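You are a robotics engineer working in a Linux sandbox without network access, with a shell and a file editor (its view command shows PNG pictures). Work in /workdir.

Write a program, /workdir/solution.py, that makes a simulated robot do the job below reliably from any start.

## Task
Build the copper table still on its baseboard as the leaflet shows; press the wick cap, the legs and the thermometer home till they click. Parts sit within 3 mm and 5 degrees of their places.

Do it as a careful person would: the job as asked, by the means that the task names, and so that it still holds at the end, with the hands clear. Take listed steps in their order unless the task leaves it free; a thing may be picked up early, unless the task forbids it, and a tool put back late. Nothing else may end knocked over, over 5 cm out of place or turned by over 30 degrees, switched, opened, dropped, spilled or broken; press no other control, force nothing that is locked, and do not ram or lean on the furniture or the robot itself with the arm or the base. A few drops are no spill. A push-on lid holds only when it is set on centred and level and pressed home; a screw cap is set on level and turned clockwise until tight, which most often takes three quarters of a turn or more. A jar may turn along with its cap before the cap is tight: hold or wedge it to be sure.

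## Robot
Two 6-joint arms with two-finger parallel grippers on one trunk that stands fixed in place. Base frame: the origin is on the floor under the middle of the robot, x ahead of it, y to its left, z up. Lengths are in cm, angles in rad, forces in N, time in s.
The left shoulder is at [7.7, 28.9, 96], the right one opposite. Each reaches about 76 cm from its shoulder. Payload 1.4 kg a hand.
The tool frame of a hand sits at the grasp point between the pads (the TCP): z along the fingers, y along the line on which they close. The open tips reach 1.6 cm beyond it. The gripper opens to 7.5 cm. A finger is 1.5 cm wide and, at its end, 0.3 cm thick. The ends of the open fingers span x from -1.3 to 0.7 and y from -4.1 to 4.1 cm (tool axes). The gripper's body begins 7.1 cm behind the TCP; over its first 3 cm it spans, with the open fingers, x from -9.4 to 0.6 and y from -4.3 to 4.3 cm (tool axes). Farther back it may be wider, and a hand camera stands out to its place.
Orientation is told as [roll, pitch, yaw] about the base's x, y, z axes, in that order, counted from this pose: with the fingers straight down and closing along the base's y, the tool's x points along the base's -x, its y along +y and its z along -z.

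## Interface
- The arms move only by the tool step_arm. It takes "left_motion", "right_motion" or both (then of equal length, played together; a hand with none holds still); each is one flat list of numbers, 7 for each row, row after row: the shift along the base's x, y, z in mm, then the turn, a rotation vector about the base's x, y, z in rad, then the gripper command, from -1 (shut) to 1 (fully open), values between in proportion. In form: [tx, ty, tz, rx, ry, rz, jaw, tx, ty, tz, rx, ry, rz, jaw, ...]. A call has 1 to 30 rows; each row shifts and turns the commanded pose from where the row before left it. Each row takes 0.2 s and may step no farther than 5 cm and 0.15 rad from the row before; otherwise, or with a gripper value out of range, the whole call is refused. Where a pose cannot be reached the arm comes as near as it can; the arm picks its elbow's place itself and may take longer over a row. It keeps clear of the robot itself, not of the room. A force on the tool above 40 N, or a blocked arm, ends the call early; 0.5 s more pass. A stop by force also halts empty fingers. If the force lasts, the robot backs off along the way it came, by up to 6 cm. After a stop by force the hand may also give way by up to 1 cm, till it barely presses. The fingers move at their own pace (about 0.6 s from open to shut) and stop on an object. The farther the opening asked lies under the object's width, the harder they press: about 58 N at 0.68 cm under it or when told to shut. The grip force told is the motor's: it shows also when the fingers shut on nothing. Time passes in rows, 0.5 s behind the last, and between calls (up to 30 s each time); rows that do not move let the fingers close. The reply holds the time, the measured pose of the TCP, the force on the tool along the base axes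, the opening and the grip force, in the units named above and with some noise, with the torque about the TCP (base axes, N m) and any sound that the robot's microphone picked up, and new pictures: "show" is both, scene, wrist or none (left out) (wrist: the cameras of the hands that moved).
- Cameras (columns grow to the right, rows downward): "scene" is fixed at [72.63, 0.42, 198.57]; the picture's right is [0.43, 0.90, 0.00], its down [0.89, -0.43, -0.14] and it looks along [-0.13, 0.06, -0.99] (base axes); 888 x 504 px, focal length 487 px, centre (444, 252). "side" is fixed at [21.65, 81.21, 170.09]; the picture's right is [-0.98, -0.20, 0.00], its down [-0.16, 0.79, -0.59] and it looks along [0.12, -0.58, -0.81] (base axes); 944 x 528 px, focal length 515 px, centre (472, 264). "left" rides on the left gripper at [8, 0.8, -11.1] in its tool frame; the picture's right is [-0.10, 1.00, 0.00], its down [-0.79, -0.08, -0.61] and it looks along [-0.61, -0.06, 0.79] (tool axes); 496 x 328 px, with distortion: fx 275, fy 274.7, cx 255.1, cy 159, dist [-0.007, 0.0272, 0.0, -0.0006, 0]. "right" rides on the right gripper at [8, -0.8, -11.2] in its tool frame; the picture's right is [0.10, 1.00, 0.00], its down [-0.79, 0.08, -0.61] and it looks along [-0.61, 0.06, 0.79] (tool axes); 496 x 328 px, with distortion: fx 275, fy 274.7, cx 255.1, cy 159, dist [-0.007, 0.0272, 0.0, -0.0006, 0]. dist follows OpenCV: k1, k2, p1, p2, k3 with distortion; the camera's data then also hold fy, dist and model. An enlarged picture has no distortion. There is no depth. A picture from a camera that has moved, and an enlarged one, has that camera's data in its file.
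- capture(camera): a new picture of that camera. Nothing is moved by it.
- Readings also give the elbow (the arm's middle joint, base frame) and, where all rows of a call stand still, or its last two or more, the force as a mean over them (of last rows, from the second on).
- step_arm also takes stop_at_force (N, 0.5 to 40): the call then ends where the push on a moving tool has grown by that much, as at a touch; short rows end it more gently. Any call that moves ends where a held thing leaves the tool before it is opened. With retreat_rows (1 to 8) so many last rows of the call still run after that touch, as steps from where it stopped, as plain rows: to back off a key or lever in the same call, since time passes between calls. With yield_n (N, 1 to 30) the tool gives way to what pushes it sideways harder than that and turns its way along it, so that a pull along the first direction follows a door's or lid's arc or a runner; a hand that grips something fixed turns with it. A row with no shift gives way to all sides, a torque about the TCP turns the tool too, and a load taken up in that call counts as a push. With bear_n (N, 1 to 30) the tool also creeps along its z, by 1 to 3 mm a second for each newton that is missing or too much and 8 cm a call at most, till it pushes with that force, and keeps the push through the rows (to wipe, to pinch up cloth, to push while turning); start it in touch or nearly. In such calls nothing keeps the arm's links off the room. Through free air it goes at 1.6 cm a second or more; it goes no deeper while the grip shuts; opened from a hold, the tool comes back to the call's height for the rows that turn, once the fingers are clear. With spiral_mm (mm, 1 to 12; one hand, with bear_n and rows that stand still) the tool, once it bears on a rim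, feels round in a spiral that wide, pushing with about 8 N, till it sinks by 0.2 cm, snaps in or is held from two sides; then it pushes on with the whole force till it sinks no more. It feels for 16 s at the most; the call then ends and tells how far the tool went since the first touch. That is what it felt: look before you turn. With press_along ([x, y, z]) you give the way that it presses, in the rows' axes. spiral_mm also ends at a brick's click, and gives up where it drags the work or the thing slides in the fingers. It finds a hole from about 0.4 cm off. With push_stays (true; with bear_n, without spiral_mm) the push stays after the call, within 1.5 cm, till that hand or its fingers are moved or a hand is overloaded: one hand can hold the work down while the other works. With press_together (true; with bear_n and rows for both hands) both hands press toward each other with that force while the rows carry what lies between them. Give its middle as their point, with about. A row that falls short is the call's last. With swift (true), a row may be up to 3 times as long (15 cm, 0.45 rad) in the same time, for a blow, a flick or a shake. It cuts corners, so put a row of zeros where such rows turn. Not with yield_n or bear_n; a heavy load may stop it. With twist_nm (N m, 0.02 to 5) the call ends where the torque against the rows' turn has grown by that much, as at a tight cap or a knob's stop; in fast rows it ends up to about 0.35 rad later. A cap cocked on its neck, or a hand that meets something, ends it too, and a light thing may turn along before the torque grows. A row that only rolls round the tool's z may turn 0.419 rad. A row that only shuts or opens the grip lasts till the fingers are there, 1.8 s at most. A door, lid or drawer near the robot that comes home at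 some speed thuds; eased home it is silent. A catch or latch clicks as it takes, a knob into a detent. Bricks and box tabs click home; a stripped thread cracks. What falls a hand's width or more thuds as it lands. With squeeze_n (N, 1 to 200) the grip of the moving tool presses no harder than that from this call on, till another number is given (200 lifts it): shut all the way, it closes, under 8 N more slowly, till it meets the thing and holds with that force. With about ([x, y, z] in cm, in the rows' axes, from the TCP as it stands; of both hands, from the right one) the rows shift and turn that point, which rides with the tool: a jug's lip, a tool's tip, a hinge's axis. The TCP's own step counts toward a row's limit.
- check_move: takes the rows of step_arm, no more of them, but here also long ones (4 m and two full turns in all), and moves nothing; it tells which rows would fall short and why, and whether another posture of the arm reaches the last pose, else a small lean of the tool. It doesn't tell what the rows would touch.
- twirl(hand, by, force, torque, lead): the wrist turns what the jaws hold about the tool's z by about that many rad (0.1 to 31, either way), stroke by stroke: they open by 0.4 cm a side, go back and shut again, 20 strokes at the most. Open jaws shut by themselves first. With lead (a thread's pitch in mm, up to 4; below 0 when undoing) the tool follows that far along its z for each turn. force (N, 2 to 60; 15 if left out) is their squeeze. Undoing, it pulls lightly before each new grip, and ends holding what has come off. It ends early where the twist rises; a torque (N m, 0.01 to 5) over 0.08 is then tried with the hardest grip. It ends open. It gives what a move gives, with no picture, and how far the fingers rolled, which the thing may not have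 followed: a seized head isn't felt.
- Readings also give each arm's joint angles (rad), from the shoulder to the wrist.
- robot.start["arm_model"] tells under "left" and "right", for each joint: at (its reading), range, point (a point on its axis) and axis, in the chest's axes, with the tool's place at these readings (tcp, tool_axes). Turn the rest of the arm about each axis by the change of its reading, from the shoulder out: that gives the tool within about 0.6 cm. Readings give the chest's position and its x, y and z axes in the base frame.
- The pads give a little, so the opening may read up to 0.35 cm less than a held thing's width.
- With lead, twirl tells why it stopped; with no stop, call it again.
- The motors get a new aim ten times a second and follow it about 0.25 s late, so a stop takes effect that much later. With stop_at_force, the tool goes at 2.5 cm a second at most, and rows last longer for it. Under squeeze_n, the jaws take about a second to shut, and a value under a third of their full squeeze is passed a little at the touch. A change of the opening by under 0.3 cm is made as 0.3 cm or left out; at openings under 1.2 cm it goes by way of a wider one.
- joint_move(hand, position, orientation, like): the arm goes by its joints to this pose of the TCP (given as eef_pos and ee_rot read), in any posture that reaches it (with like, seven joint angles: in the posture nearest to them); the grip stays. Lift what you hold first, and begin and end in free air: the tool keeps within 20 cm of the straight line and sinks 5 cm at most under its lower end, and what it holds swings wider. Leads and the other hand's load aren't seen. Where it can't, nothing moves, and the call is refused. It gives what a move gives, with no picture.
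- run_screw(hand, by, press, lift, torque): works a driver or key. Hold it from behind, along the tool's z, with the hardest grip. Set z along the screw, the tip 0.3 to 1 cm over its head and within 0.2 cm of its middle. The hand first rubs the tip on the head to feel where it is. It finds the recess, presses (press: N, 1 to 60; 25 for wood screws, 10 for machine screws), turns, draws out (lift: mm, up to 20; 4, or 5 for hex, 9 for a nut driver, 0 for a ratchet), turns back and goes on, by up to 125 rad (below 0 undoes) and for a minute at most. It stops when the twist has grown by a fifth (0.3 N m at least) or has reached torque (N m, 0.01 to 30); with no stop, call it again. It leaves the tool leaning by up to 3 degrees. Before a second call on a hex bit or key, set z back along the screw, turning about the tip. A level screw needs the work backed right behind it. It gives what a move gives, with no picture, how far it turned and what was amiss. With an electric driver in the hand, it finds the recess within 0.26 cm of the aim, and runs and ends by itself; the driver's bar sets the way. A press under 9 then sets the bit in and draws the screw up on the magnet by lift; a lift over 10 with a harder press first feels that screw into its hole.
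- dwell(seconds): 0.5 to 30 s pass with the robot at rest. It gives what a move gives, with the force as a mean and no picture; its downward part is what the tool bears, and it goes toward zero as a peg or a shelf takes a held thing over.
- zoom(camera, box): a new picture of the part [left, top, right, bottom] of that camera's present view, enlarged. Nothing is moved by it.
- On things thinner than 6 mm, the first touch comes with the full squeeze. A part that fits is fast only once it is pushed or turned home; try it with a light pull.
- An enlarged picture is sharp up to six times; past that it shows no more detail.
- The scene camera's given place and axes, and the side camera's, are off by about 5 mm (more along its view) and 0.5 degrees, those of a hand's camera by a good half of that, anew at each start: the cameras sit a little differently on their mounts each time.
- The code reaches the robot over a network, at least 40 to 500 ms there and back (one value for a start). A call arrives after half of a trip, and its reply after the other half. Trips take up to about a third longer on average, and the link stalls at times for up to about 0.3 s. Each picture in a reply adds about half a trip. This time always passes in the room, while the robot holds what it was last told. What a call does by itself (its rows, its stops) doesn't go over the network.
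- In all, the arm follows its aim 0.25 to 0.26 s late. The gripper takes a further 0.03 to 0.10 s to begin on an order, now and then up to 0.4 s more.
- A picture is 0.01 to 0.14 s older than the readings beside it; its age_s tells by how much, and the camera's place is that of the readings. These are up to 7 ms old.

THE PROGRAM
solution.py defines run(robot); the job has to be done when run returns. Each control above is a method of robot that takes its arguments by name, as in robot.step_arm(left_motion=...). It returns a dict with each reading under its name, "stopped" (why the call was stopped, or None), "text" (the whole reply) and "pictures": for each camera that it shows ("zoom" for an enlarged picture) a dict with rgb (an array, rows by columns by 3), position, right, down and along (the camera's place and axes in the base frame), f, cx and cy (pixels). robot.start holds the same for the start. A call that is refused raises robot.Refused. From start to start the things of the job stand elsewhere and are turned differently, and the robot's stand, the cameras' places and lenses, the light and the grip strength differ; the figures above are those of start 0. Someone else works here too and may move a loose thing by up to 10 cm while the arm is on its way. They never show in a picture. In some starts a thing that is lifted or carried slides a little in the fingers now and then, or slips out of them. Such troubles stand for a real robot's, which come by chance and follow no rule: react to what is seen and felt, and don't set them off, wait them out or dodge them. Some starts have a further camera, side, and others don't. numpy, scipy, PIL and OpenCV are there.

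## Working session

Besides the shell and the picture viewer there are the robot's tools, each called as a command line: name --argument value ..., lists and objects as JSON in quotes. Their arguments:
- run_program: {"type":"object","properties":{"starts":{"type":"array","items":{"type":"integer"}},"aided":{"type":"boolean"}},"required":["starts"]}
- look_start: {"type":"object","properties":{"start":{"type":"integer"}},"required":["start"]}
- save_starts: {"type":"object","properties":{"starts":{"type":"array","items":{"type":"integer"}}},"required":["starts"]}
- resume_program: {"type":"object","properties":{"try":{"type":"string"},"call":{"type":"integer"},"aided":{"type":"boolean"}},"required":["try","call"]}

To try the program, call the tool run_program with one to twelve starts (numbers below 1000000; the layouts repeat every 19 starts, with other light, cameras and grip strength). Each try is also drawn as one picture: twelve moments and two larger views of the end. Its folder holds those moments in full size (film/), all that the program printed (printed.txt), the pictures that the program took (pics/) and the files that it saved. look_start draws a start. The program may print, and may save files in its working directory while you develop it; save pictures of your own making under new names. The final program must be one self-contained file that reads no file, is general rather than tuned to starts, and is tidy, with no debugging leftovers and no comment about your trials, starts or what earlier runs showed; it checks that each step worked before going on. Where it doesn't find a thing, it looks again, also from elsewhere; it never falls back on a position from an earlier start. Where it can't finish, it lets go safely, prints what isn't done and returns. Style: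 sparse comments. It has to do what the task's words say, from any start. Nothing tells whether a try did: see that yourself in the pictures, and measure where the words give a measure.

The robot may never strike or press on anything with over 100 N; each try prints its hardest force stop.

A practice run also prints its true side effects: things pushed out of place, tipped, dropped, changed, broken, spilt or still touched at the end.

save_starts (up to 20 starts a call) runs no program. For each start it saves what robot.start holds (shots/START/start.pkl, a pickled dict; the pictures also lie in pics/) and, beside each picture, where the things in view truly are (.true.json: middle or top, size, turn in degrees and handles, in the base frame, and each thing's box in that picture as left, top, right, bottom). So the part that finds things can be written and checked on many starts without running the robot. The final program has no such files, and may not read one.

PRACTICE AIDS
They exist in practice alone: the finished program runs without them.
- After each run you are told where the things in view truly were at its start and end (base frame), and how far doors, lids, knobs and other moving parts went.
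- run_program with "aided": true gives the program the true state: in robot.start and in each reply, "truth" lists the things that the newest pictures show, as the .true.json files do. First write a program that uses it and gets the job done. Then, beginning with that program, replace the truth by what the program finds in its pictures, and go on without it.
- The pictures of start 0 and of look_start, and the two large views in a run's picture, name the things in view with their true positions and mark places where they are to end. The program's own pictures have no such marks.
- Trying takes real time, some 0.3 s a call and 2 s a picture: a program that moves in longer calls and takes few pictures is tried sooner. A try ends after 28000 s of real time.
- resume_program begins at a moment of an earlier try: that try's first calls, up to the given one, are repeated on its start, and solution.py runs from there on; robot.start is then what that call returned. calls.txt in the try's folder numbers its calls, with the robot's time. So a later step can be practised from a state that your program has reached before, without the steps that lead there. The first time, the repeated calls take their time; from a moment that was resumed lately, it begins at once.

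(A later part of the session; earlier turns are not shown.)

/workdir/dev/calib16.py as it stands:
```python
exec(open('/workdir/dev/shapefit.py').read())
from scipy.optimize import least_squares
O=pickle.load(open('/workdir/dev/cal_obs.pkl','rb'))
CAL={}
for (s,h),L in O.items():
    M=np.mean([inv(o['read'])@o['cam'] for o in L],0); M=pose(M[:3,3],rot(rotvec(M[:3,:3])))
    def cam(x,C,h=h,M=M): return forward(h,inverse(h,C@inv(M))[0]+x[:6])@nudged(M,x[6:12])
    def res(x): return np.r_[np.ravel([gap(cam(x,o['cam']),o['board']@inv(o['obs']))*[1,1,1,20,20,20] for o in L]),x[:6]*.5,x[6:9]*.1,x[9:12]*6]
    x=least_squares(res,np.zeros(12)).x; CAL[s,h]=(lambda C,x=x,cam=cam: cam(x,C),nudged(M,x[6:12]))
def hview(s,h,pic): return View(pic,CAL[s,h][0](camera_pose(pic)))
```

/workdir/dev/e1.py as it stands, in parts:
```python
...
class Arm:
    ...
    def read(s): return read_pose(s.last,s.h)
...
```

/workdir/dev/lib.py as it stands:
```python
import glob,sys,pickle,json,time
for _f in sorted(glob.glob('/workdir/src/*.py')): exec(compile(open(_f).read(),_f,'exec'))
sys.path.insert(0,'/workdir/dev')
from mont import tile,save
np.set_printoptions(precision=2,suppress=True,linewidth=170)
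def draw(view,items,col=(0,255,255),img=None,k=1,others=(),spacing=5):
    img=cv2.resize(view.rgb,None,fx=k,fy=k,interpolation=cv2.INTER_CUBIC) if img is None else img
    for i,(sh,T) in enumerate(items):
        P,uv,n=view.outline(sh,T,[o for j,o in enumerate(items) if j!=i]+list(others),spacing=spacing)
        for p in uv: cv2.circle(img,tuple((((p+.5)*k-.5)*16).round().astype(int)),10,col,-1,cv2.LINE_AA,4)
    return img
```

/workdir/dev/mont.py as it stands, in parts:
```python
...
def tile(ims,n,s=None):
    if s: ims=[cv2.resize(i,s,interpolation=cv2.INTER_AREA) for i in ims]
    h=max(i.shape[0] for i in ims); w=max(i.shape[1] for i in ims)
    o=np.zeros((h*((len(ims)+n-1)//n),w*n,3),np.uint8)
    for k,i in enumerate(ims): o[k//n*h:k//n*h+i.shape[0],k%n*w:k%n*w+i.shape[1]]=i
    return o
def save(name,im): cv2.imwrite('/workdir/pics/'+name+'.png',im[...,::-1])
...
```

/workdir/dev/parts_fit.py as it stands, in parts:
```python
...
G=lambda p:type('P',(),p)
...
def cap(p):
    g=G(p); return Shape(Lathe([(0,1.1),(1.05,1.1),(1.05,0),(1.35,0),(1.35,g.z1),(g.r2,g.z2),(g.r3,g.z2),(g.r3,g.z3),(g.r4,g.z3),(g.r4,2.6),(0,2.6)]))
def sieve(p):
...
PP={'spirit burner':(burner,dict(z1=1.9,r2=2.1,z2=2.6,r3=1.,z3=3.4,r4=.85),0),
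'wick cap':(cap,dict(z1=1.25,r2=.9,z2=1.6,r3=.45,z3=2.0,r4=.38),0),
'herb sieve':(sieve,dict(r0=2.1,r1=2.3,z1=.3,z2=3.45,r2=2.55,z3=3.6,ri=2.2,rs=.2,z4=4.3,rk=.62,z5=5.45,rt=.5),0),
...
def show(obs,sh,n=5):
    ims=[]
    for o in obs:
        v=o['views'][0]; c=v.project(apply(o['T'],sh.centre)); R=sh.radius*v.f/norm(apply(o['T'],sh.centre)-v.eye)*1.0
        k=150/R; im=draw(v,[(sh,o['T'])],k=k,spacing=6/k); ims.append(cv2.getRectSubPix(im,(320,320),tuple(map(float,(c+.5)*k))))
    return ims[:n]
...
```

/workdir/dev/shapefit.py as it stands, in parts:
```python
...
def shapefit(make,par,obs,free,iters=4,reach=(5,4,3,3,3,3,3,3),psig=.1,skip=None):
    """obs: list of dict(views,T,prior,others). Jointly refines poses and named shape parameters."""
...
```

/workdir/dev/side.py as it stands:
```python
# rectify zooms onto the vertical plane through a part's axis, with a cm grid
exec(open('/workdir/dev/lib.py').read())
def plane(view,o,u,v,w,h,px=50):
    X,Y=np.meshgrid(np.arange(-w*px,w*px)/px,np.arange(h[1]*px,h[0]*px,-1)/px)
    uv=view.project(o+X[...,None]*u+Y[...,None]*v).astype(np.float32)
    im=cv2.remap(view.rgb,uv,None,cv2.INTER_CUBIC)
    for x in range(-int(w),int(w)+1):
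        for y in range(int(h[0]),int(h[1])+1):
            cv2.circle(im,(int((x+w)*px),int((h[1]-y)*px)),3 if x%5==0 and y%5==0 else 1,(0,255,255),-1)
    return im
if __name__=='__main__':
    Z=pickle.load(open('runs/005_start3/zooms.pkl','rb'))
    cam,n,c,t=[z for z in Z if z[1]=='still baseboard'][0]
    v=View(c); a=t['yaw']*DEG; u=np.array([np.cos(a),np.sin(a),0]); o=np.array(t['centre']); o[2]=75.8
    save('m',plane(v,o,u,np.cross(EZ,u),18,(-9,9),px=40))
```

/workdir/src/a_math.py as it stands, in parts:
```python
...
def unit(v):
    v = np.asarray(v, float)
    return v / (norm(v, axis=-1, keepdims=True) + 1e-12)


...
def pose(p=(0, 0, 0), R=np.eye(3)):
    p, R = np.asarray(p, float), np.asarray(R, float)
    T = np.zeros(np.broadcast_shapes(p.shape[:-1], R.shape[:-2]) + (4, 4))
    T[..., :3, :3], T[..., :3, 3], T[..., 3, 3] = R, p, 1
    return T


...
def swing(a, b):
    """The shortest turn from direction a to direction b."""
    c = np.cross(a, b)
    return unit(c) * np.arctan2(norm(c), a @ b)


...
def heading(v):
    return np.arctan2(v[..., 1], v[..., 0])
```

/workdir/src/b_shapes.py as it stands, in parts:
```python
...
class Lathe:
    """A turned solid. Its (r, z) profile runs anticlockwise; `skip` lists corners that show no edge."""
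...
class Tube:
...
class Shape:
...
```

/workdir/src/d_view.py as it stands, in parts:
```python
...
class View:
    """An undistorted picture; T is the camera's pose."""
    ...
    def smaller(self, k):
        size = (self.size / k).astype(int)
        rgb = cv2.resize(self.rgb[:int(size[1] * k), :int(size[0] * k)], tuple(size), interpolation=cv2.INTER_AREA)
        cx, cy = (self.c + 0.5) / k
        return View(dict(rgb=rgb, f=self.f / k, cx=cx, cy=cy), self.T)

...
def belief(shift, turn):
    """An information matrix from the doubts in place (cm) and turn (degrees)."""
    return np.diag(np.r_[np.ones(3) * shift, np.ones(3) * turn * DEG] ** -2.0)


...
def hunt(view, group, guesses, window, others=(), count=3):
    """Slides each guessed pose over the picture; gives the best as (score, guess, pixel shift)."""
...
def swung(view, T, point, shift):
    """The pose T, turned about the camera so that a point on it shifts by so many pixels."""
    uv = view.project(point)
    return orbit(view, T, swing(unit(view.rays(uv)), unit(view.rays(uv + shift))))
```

View /workdir/pics/m.png

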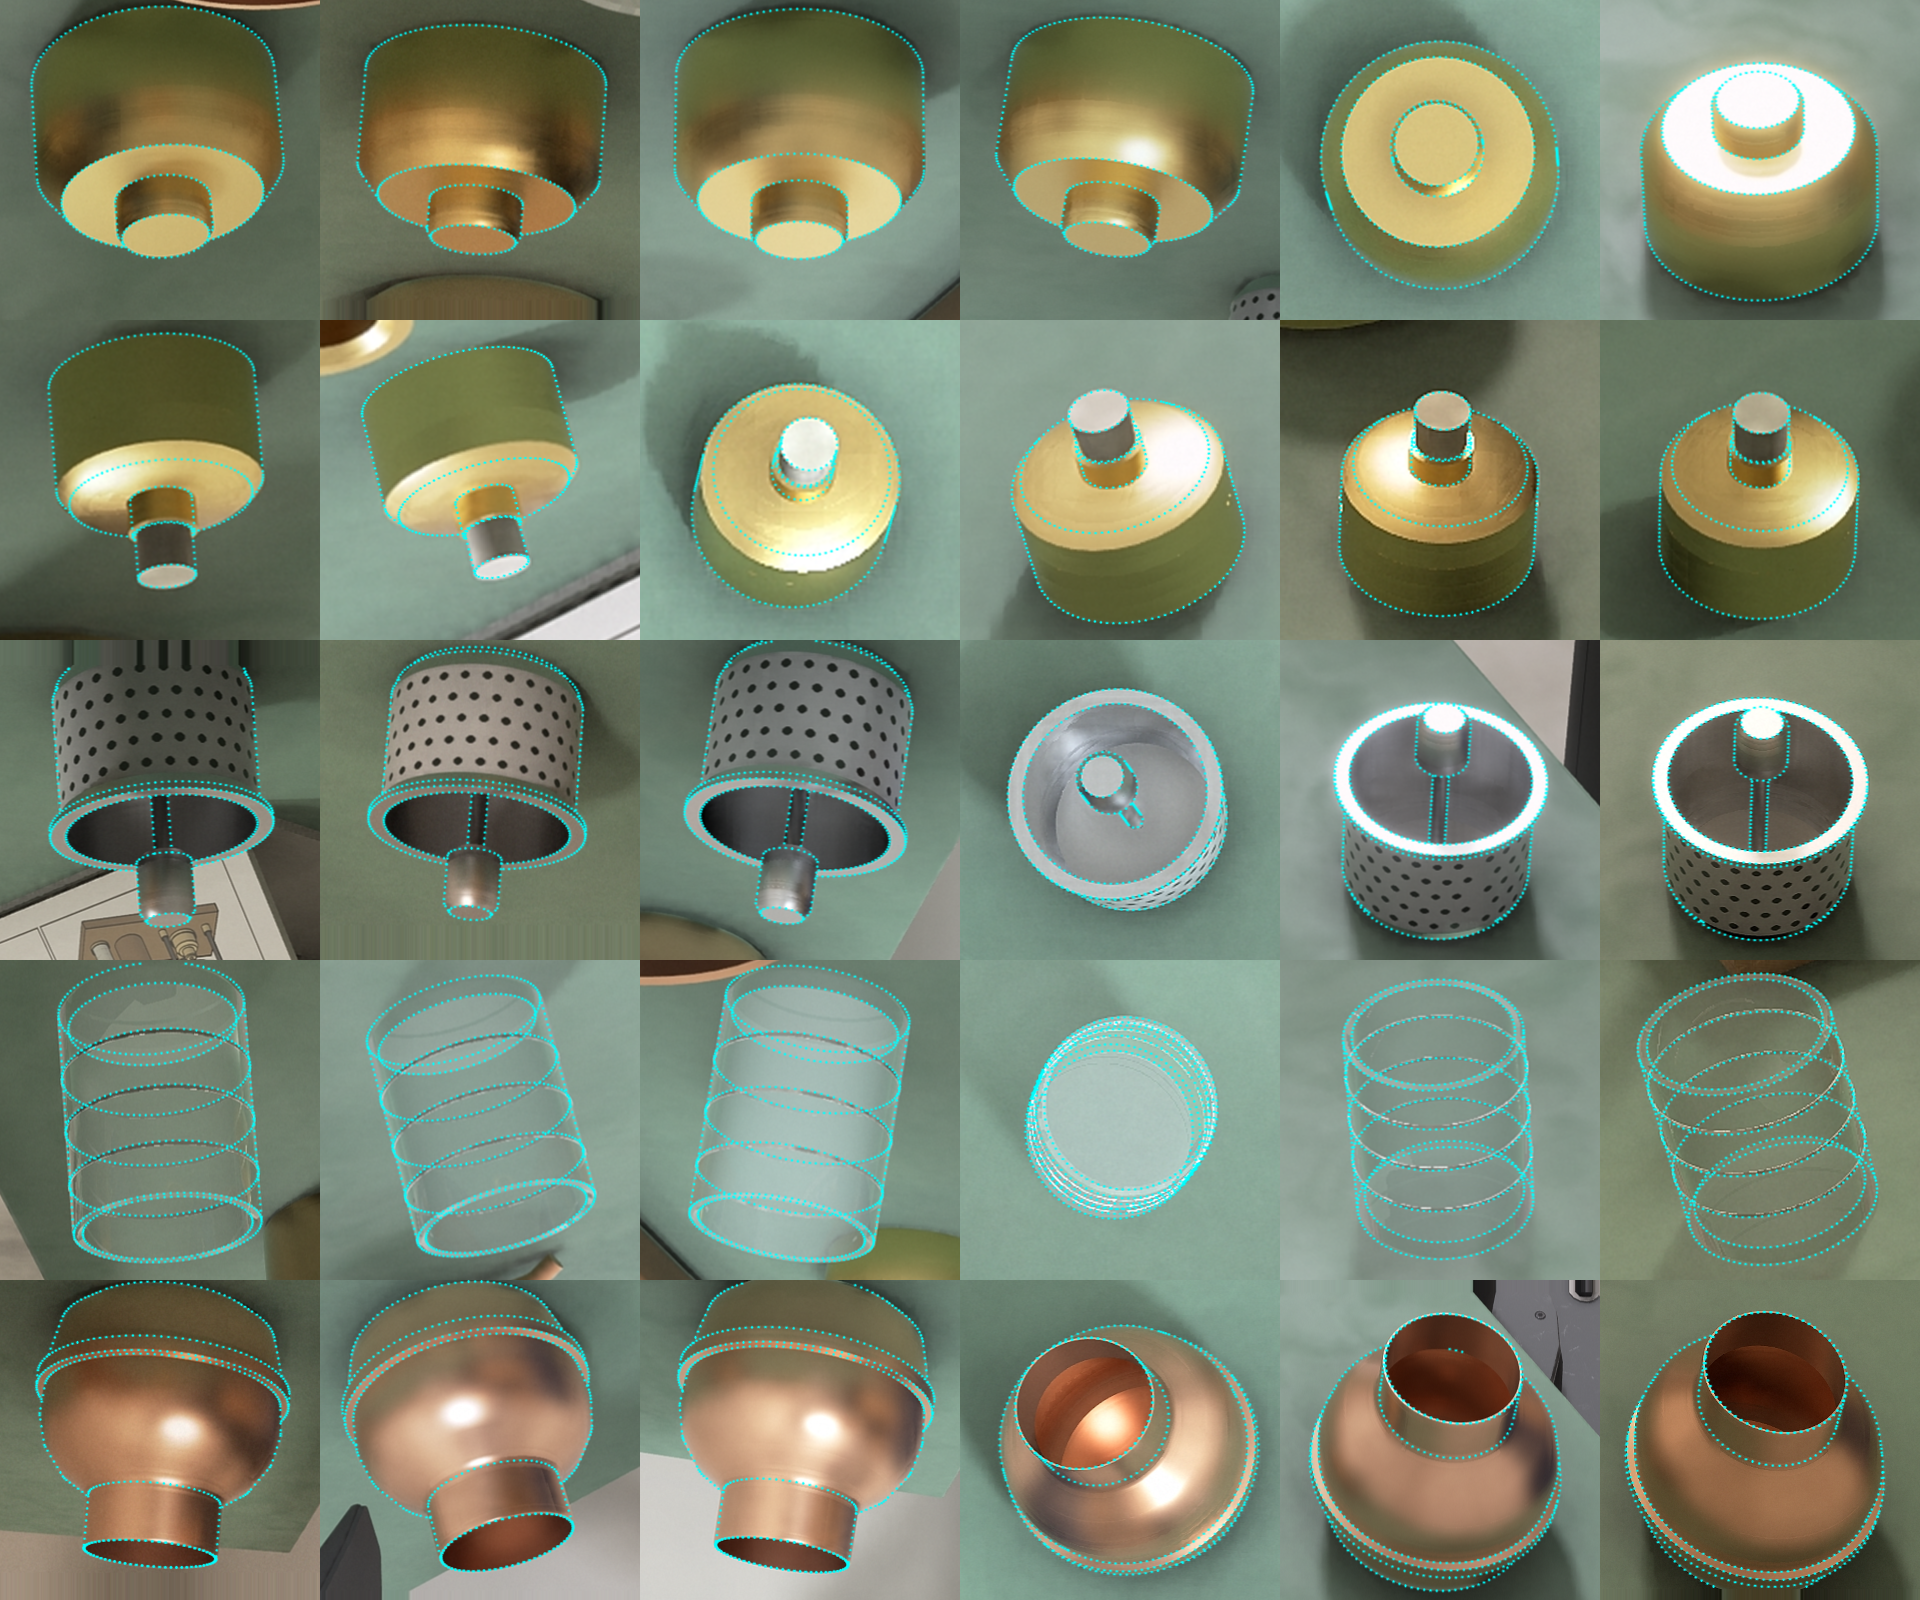

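```bash
cd /workdir; python - <<'E'
s=open('dev/parts_fit.py').read()
s=s.replace("(1.35,g.z1),(g.r2,g.z2),(g.r3,g.z2),(g.r3,g.z3),(g.r4,g.z3),(g.r4,2.6),(0,2.6)]))","(1.35,g.z1),(g.r2,g.z2),(g.r3,g.zb),(g.r3,g.z3),(g.r4,g.z3),(g.r4,2.6),(0,2.6)],skip=(1,)))")
s=s.replace("dict(z1=1.25,r2=.9,z2=1.6,r3=.45,z3=2.0,r4=.38)","dict(z1=1.3,r2=1.0,z2=1.53,zb=1.6,r3=.42,z3=2.04,r4=.37)")
open('dev/parts_fit.py','w').write(s)
E
time python dev/parts_fit.py cap head leg ring cooler thermo 2>&1 | grep -v ^score | sed 's/np.float64//g'
```

```text
wick cap [(0, (0.51)), (1, (0.61)), (2, (0.73)), (2, (0.54)), (2, (0.57)), (2, (0.53)), (2, (0.63)), (2, (0.62))]
z1=1.387(0.009), r2=1.059(0.009), z2=1.705(0.011), zb=1.556(0.017), r3=0.393(0.007), z3=2.038(0.013), r4=0.375(0.005)
onion head [(0, (0.51)), (0, (0.37)), (1, (0.64)), (1, (0.53)), (2, (0.55)), (2, (0.57)), (2, (0.46)), (2, (0.56)), (2, (0.49))]
rc=2.824(0.014), zc=1.389(0.064), r2=3.435(0.017), r3=3.741(0.013), r4=3.589(0.016), r5=3.026(0.023), r6=2.011(0.037), r7=1.181(0.033), rn=1.083(0.009), zn=7.979(0.139), zt=9.290(0.027), rh=0.256(0.018), a0=7.894(0.050), x1=3.727(0.111), a1=9.051(0.045), x2=5.509(0.150), a2=9.134(0.042), x3=7.193(0.088), a3=9.196(0.048), x4=10.711(0.068), a4=7.409(0.067), x5=12.641(0.060), a5=4.696(0.099), a6=3.155(0.126), rp=0.457(0.004)
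stand leg [(0, (0.57)), (0, (0.59)), (0, (0.35)), (0, (0.43)), (0, (0.56)), (0, (0.54)), (1, (0.63)), (1, (0.67)), (1, (0.63)), (1, (0.6)), (1, (0.68)), (1, (0.6)), (2, (0.59)), (2, (0.59)), (2, (0.6)), (2, (0.66)), (2, (0.63)), (2, (0.62)), (2, (0.63)), (2, (0.63)), (2, (0.62)), (2, (0.62)), (2, (0.68)), (2, (0.68)), (2, (0.57)), (2, (0.64)), (2, (0.69)), (2, (0.64)), (2, (0.64)), (2, (0.62))]
z1=8.976(0.010), r1=0.289(0.005), z2=9.593(0.033), r2=0.105(0.009)
stand ring [(0, (0.64)), (0, (0.65)), (1, (0.66)), (1, (0.68)), (2, (0.53)), (2, (0.57)), (2, (0.56)), (2, (0.58)), (2, (0.59))]
ri=4.494(0.003), rh=0.406(0.008)
copper cooler [(0, (0.55)), (0, (0.49)), (1, (0.6)), (1, (0.54)), (2, (0.59)), (2, (0.51)), (2, (0.44)), (2, (0.54)), (2, (0.53))]
r=2.886(0.004), z1=7.563(0.006), ri=2.842(0.005), a0=0.708(0.020), x1=5.793(0.080), a1=0.692(0.024), x2=6.529(0.124), a2=0.395(0.058), rp=0.280(0.005)
dial thermometer [(0, (0.48)), (0, (0.41)), (1, (0.48)), (2, (0.33)), (2, (0.51)), (2, (0.71)), (2, (0.7)), (2, (0.67)), (2, (0.45))]
r0=0.102(0.012), r1=0.233(0.004), z1=0.400(0.059), z2=3.666(0.013), r2=0.691(0.006), z3=4.466(0.010), r3=1.802(0.006), z4=4.498(0.150)
real	0m51.535s
user	0m48.302s
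sys	0m3.330s
```

View /workdir/pics/m.png

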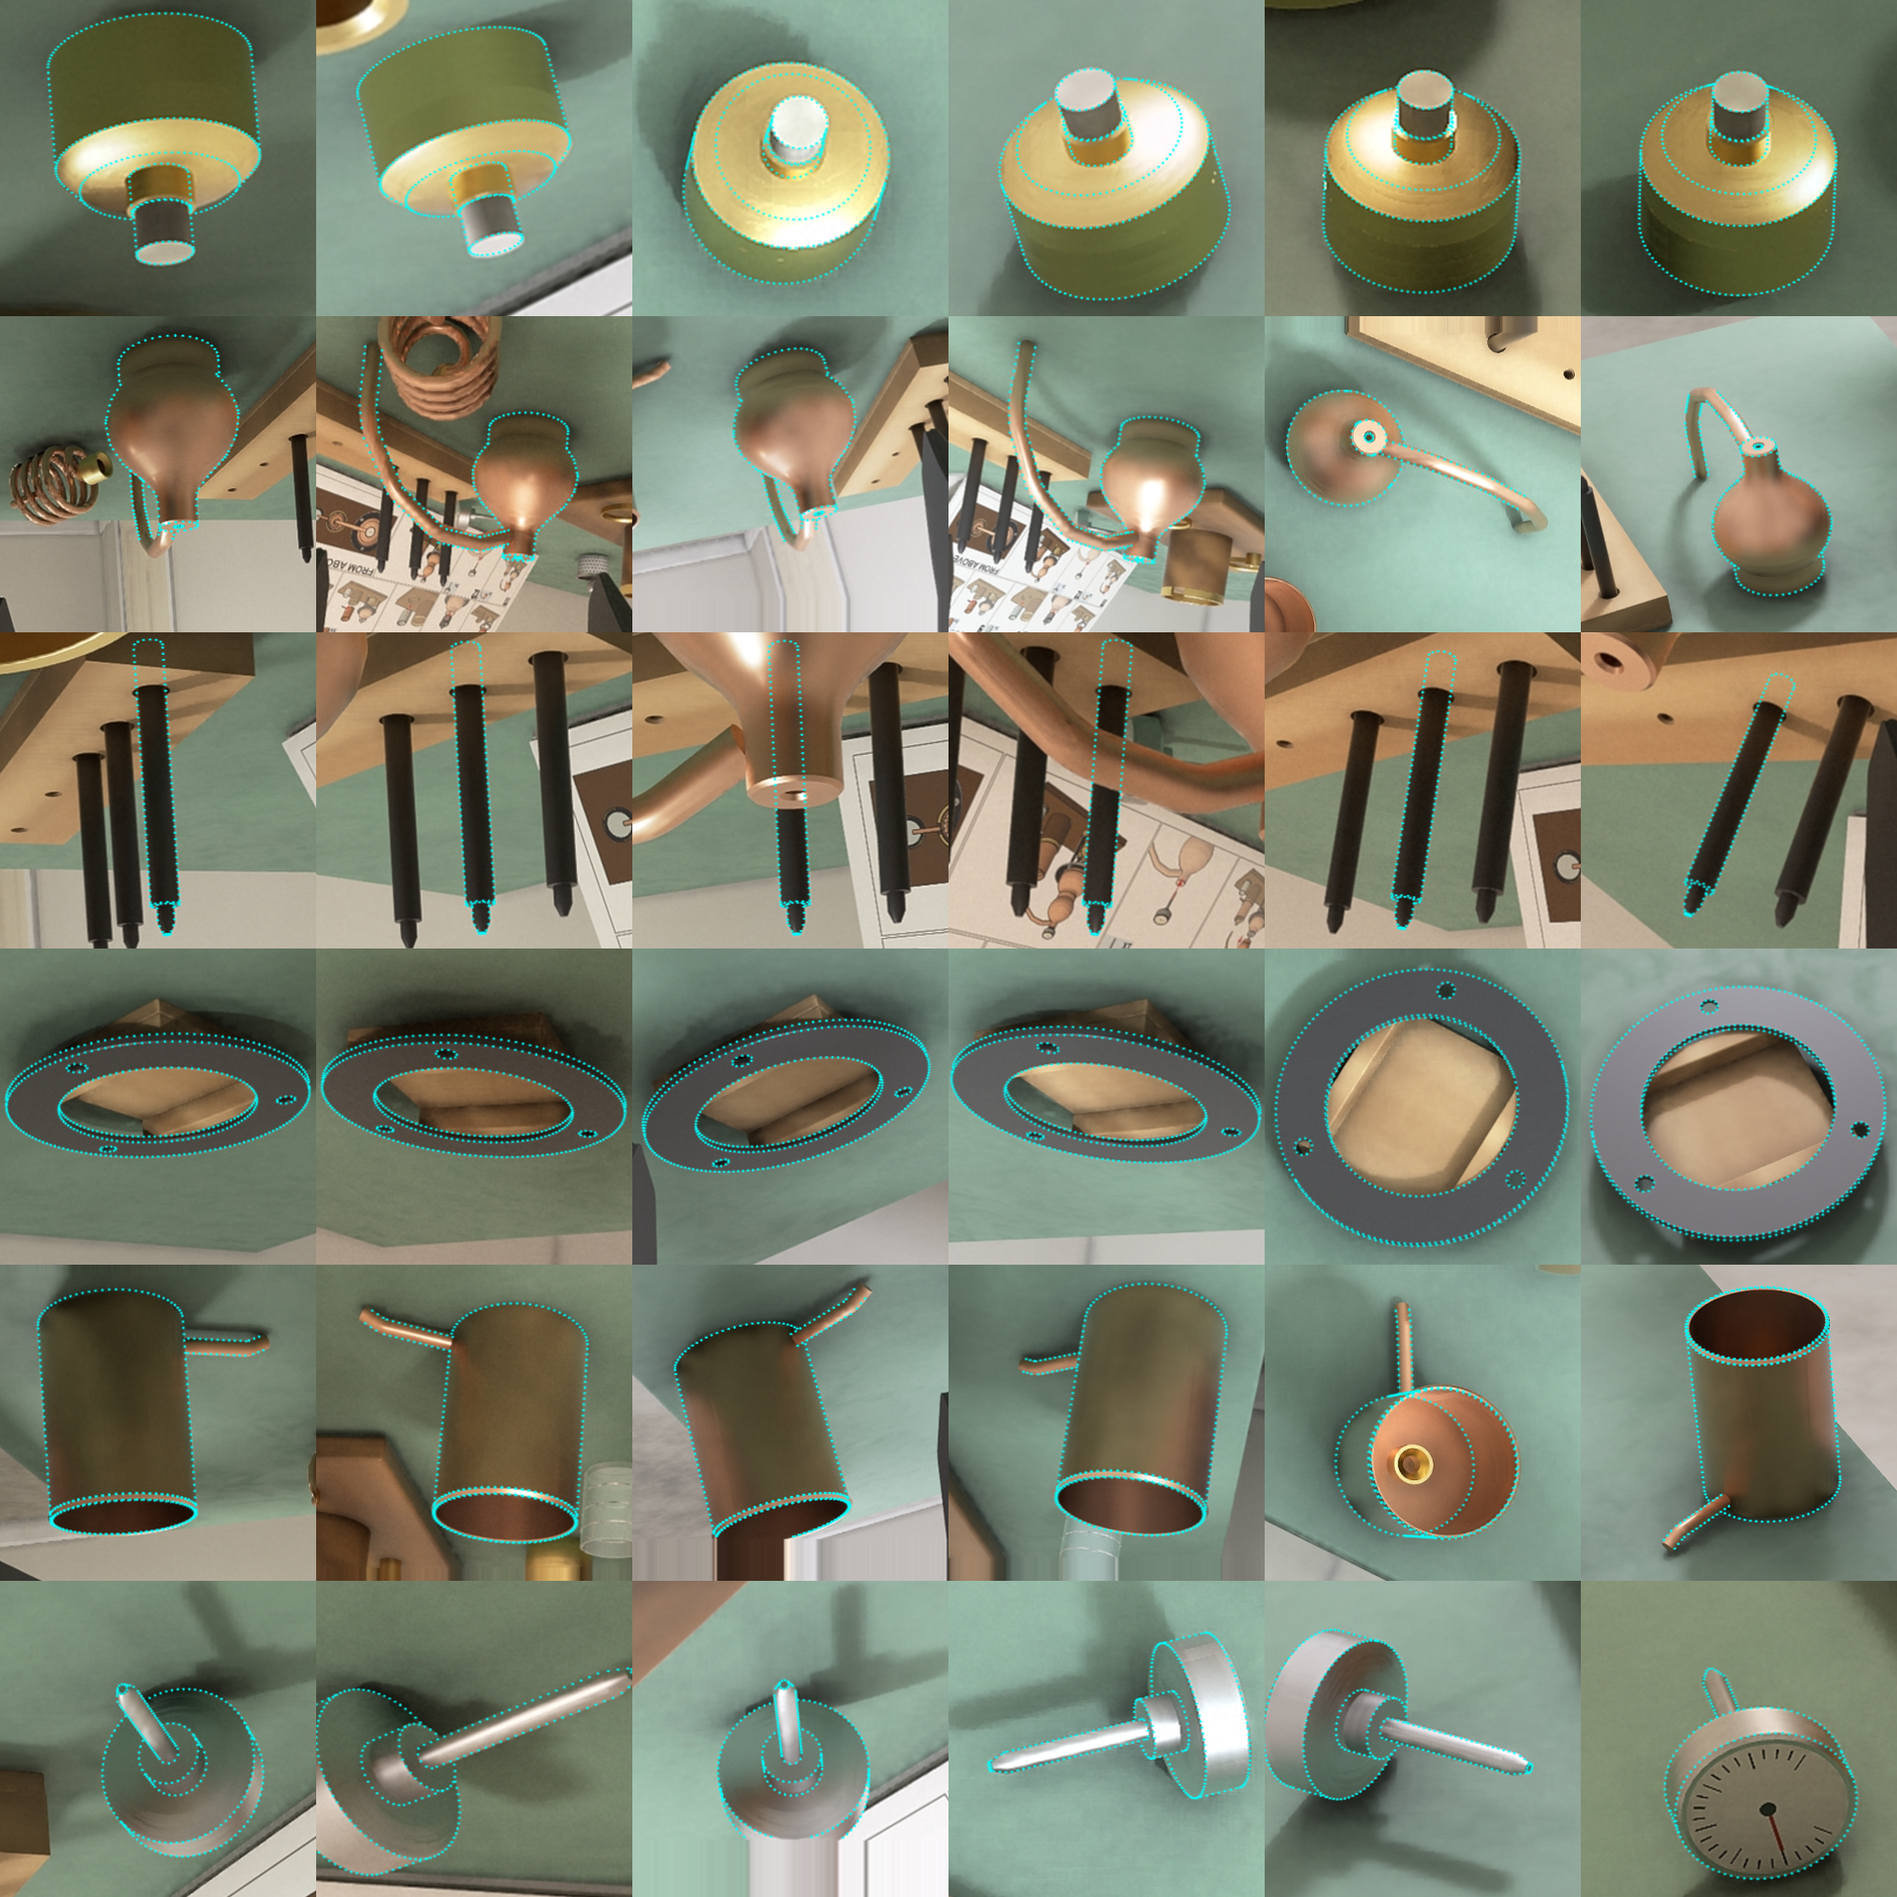

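```bash
cd /workdir; cat > dev/coil_fit.py <<'E'
exec(open('/workdir/dev/parts_fit.py').read().split("if __name__")[0])
def coil(p):
    g=G(p); n=72
    s=np.linspace(0,1,n); a=g.turns*2*np.pi*s*SG
    r=g.R*np.minimum(1,np.minimum(s*g.turns/g.i0,(1-s)*g.turns/g.i1))
    path=np.r_[[[0,0,0]],np.c_[r*np.cos(a),r*np.sin(a),g.z0+(g.z1-g.z0)*s],[[0,0,g.zc]]]
    return Shape(Tube(path,g.rt),Lathe([(0,g.zc),(g.rc,g.zc),(g.rf,g.zf),(g.rf,9.7),(g.rm,9.7),(g.rb,9.3),(g.rb,8.2),(0,8.2)],skip=(6,)))
CP=dict(turns=5,R=2.4,i0=.5,i1=.5,z0=1.6,z1=7.0,zc=7.2,rc=.35,rf=1.02,zf=8.2,rm=.85,rb=.55,rt=.3)
def lying(t,roll):
    a=t['yaw']*DEG; d=np.array([np.cos(a),np.sin(a),0]); R=rot(swing(EZ,d*DIR))@rot(EZ*roll)
    return pose(np.array(t['centre'])-R@[0,0,4.85],R)
name='copper coil'
L=[(hview(16,h,z),t,0) for h,n,z,t,_ in pickle.load(open('/workdir/runs/007_start16/sides.pkl','rb')) if n==name]
L+=[(View(z),t,1) for h,n,z,t,_ in pickle.load(open('/workdir/runs/007_start3/sides.pkl','rb')) if n==name]
L+=[(View(z),t,2) for s in (3,10,12) for c,n,z,t in pickle.load(open(f'/workdir/runs/005_start{s}/zooms.pkl','rb')) if n==name]
if __name__=='__main__':
    ims=[]
    for v,t,k in L:
        c=np.array(t['centre']); a=t['yaw']*DEG; d=np.array([np.cos(a),np.sin(a),0]); e=unit(v.eye-c); u=unit(np.cross(e,d))
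        exec(open('dev/side.py').read().split("if __name__")[0])
        print(k,t['tilt'],np.degrees(np.arccos(e@d)))
        ims.append(plane(v,c,d,u,6.4,(-4,4),px=48))
    save('m',tile(ims,3))
E
python dev/coil_fit.py
```

```text
0 95 133.07524943648838
0 95 78.39980289937567
1 92 149.56710693602784
2 92 112.18311393185938
2 92 87.1334743335338
2 83 137.46595739882738
2 83 146.2437221688682
2 92 31.337887011575127
2 92 116.35563672820892
```

View /workdir/pics/m.png

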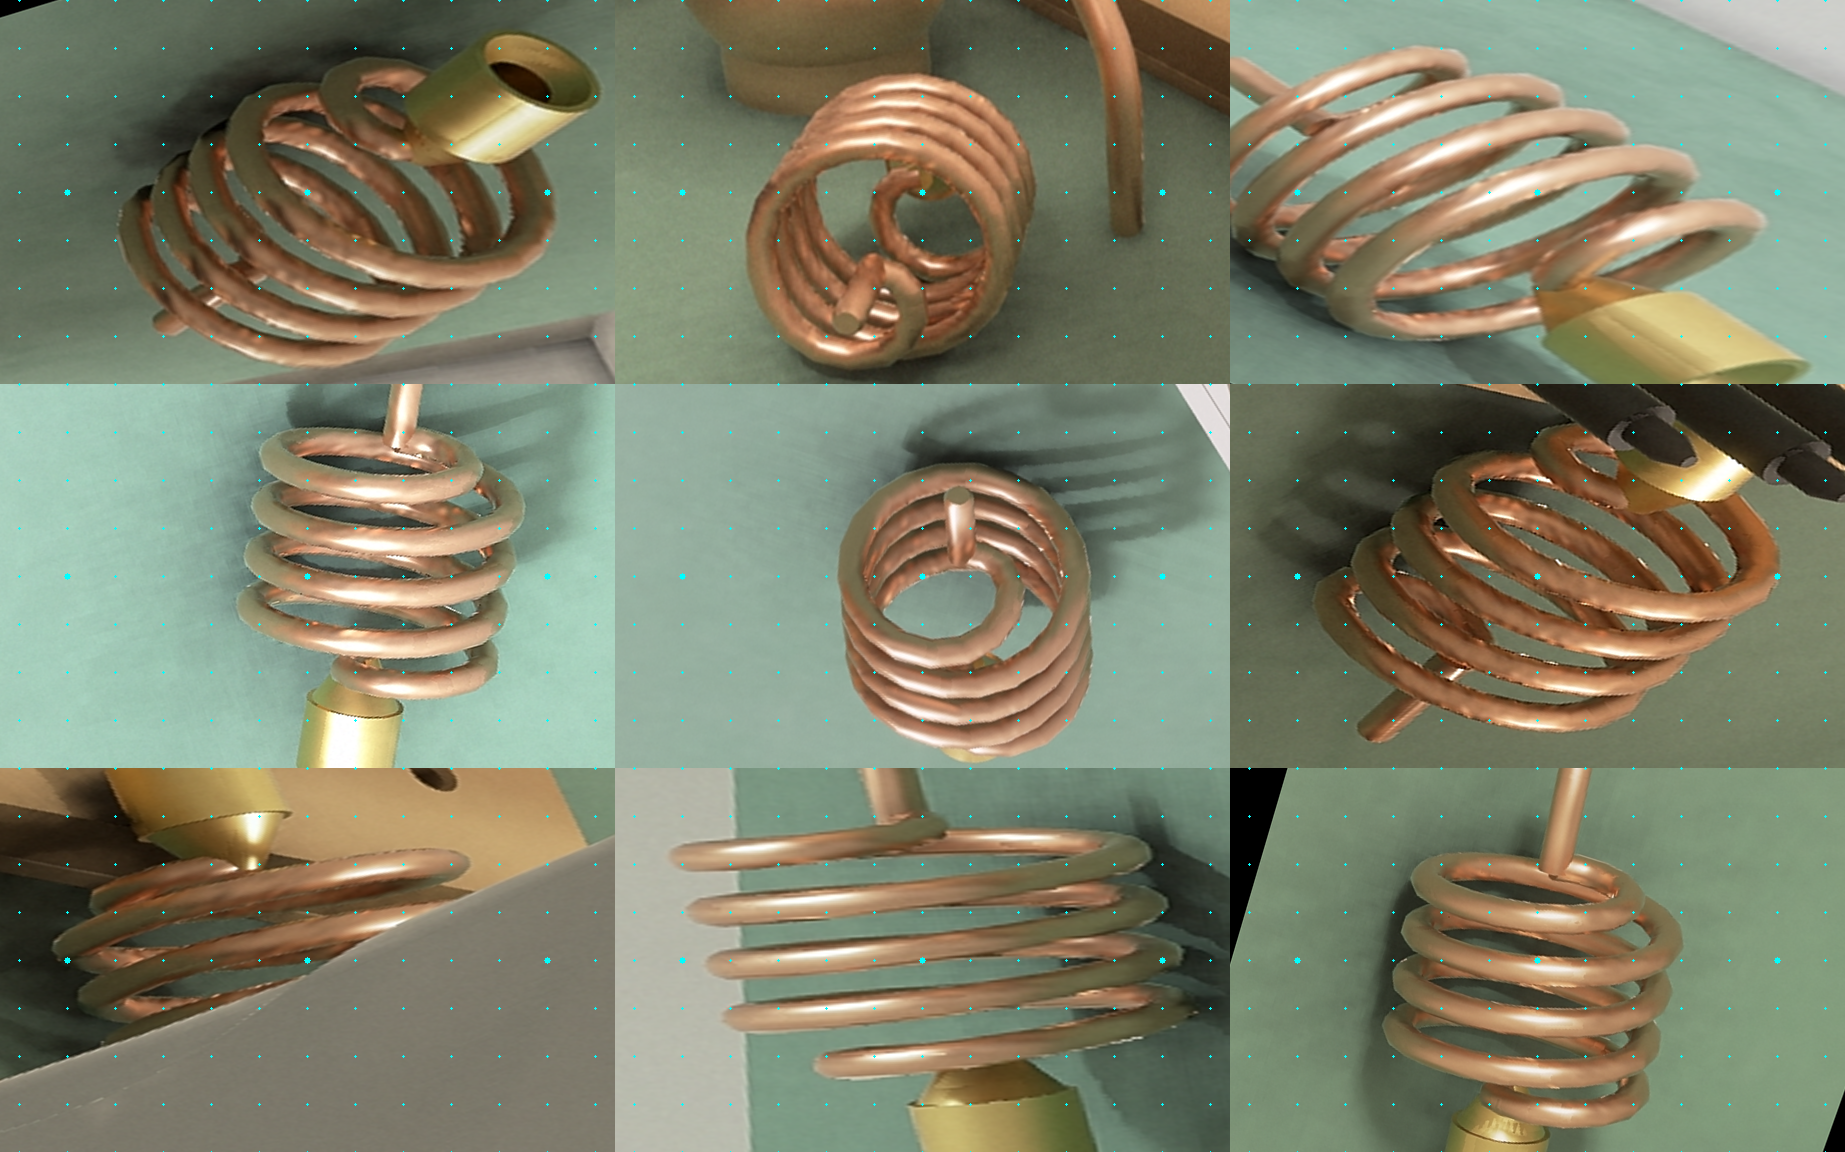

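```bash
cd /workdir; cat > dev/t.py <<'E'
exec(open('/workdir/dev/coil_fit.py').read().split("\nif __name__=='__main__':\n    ims")[0])
CP.update(turns=5.5,z0=2.2,z1=7.0,i0=.6,i1=.6,R=2.3)
def lie(c,a,roll):
    R=rot(EZ*a)@rot(EY*np.pi/2)@rot(EZ*roll); return pose(c-R@[0,0,4.85],R)
res={}
for SG in (1,-1):
    sh=coil(CP); obs=[]
    for v,t,k in [L[i] for i in (0,1,3,4,5,7,8)]:
        c=np.array(t['centre']); s=v.smaller(max(1,10*v.f/norm(c-v.eye)/110))
        found=hunt(s,[(sh,np.eye(4))],[lie(c,a,r) for a in np.arange(36)*10*DEG for r in np.arange(6)*60*DEG],int(s.f*1.5*DEG)+3,count=1)
        fs=[Fit([v],[(sh,np.eye(4))],swung(s,T,c,sft),belief(1,15),gates=(12,8,5,3)) for sc,T,sft in found[:8]]
        f=max(fs,key=lambda f:f.total); obs.append(dict(views=[v],T=f.T,prior=belief(1,15))); print(SG,round(f.score,2),end='; ')
    res[SG]=show(obs,sh,7); pickle.dump([o['T'] for o in obs],open(f'dev/coil{SG}.pkl','wb'))
save('m',tile(res[1][:6]+res[-1][:6],6))
E
time python dev/t.py
```

```text
1 0.36; 1 0.33; 1 0.35; 1 0.43; 1 0.3; 1 0.4; 1 0.33; -1 0.3; -1 0.31; -1 0.31; -1 0.37; -1 0.25; -1 0.34; -1 0.29; 
real	0m44.002s
user	0m43.535s
sys	0m0.549s
```

View /workdir/pics/m.png

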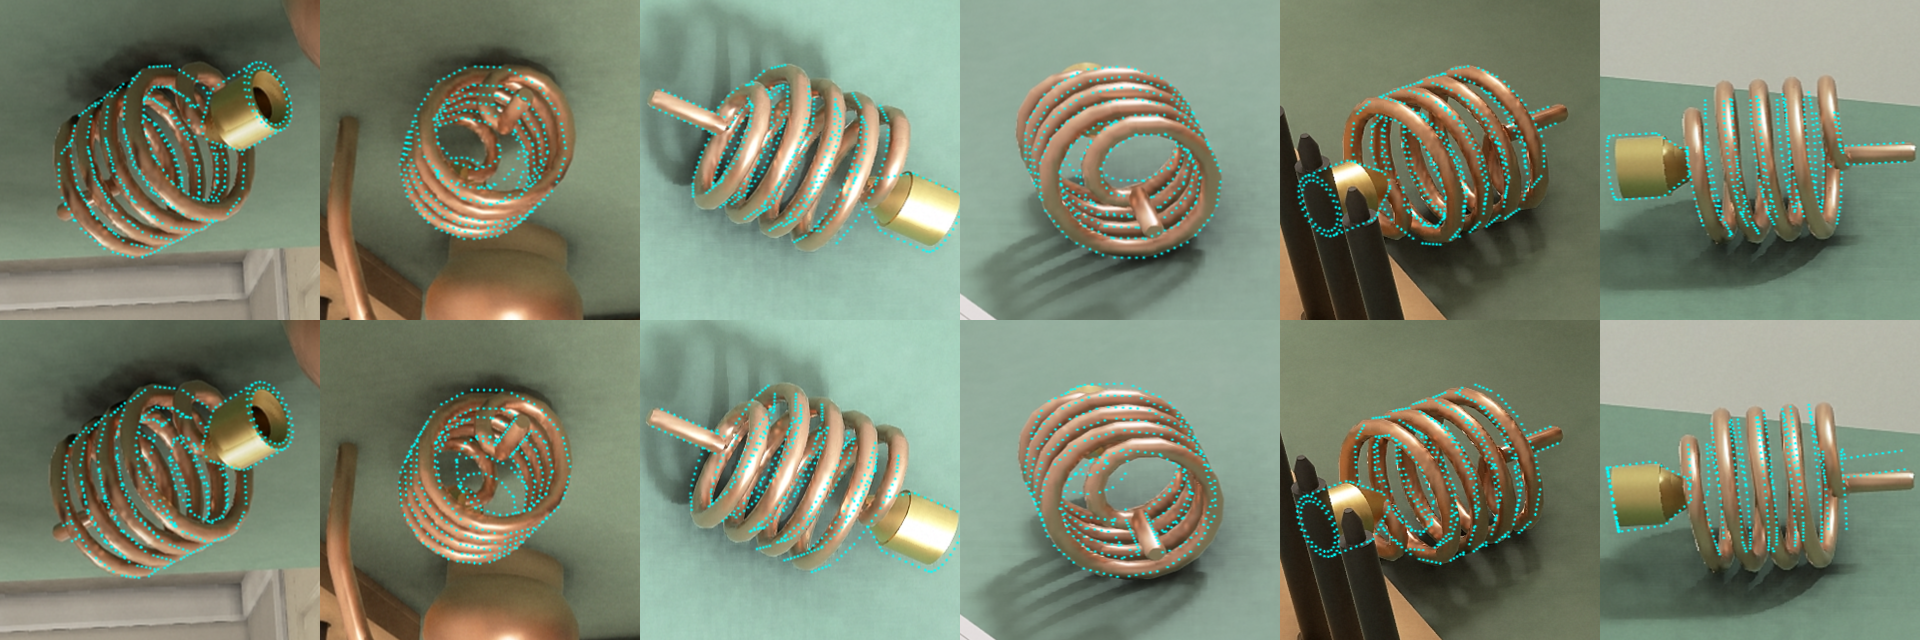

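```bash
cd /workdir; cat > dev/t.py <<'E'
exec(open('/workdir/dev/coil_fit.py').read().split("\nif __name__=='__main__':\n    ims")[0])
def coil(p):
    g=G(p)
    u=np.linspace(0,1,9)
    a=np.r_[-g.a0*(1-u[:-1]),np.linspace(0,g.A,61),g.A+g.a1*u[1:]]
    r=g.R*np.r_[u[:-1]+g.b0*u[:-1]*(1-u[:-1]),np.ones(61),1-u[1:]+g.b1*u[1:]*(1-u[1:])]
    z=np.r_[g.z0+(g.za-g.z0)*u[:-1],np.linspace(g.za,g.zb,61),g.zb+(g.z1-g.zb)*u[1:]]
    path=np.r_[[[0,0,0]],np.c_[r*np.cos(a),r*np.sin(a),z],[[0,0,g.zc+.2]]]
    return Shape(Tube(path,g.rt),Lathe([(0,g.zc),(g.rc,g.zc),(g.rd,g.zf),(g.rf,g.zf),(g.rf,9.7),(g.rm,9.7),(g.rb,9.3),(g.rb,8.2),(0,8.2)],skip=(7,)))
def lie(c,a,roll):
    R=rot(EZ*a)@rot(EY*np.pi/2)@rot(EZ*roll); return pose(c-R@[0,0,4.85],R)
best=None
T0=pickle.load(open('dev/coil1.pkl','rb'))
for turns in (3.5,3.75,4,4.25):
    CP=dict(R=2.4,a0=3.1,a1=3.1,b0=.3,b1=.3,A=turns*6.283,z0=2.4,za=4.8-.54*turns,zb=4.8+.54*turns,z1=7.25,zc=7.35,rc=.35,rd=.95,rf=1.02,zf=8.0,rm=.88,rb=.55,rt=.3)
    sh=coil(CP); obs=[]
    for (v,t,k),Tp in zip([L[i] for i in (0,1,3,4,5,7,8)],T0):
        c=np.array(t['centre']); s=v.smaller(max(1,10*v.f/norm(c-v.eye)/130))
        found=hunt(s,[(sh,np.eye(4))],[lie(c,heading(Tp[:3,2])+a*DEG,r) for a in (-5,0,5) for r in np.arange(12)*30*DEG],int(s.f*1.5*DEG)+3,count=1)
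        fs=[Fit([v],[(sh,np.eye(4))],swung(s,T,c,sft),belief(1,15),gates=(12,8,5,3)) for sc,T,sft in found[:6]]
        f=max(fs,key=lambda f:f.total); obs.append(dict(views=[v],T=f.T,prior=belief(1,15),score=f.score))
    sc=np.mean([o['score'] for o in obs]); print(turns,sc,np.round([o['score'] for o in obs],2))
    if best is None or sc>best[0]: best=(sc,CP,obs)
_,CP,obs=best
for k in range(2): CP=shapefit(coil,CP,obs,list(CP),iters=8,psig=.5,reach=(8,7,6,5,4,4,3,3))
pickle.dump((CP,[o['T'] for o in obs]),open('dev/coilp.pkl','wb'))
save('m',tile(show(obs,coil(CP),7),4))
E
time python dev/t.py
```

```text
3.5 0.47469080895789295 [0.47 0.43 0.45 0.57 0.43 0.57 0.41]
3.75 0.47669413693823975 [0.48 0.44 0.47 0.55 0.42 0.54 0.44]
4 0.4602603468036479 [0.47 0.43 0.45 0.53 0.41 0.53 0.41]
4.25 0.4302342161832313 [0.39 0.38 0.42 0.52 0.4  0.53 0.38]
score 0.481 step 0.388
score 0.556 step 0.19
score 0.557 step 0.11
score 0.568 step 0.134
score 0.58 step 0.141
score 0.599 step 0.098
score 0.609 step 0.098
score 0.626 step 0.024
R=2.381(0.005), a0=2.217(0.048), a1=2.380(0.048), b0=0.685(0.049), b1=0.852(0.042), A=23.611(0.027), z0=2.273(0.027), za=2.651(0.022), zb=6.849(0.013), z1=7.273(0.023), zc=7.039(0.038), rc=0.240(0.030), rd=0.907(0.014), rf=0.940(0.007), zf=8.119(0.014), rm=0.881(0.024), rb=0.489(0.069), rt=0.283(0.002)
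score 0.632 step 0.064
score 0.584 step 0.05
score 0.573 step 0.025
score 0.581 step 0.04
score 0.596 step 0.027
score 0.622 step 0.012
score 0.625 step 0.025
score 0.636 step 0.03
R=2.368(0.005), a0=2.245(0.045), a1=2.297(0.050), b0=0.741(0.047), b1=0.821(0.044), A=23.618(0.027), z0=2.289(0.027), za=2.677(0.022), zb=6.865(0.013), z1=7.282(0.023), zc=7.037(0.037), rc=0.243(0.029), rd=0.897(0.014), rf=0.938(0.007), zf=8.123(0.014), rm=0.868(0.023), rb=0.499(0.044), rt=0.282(0.002)
real	0m40.407s
user	0m39.935s
sys	0m0.652s
```

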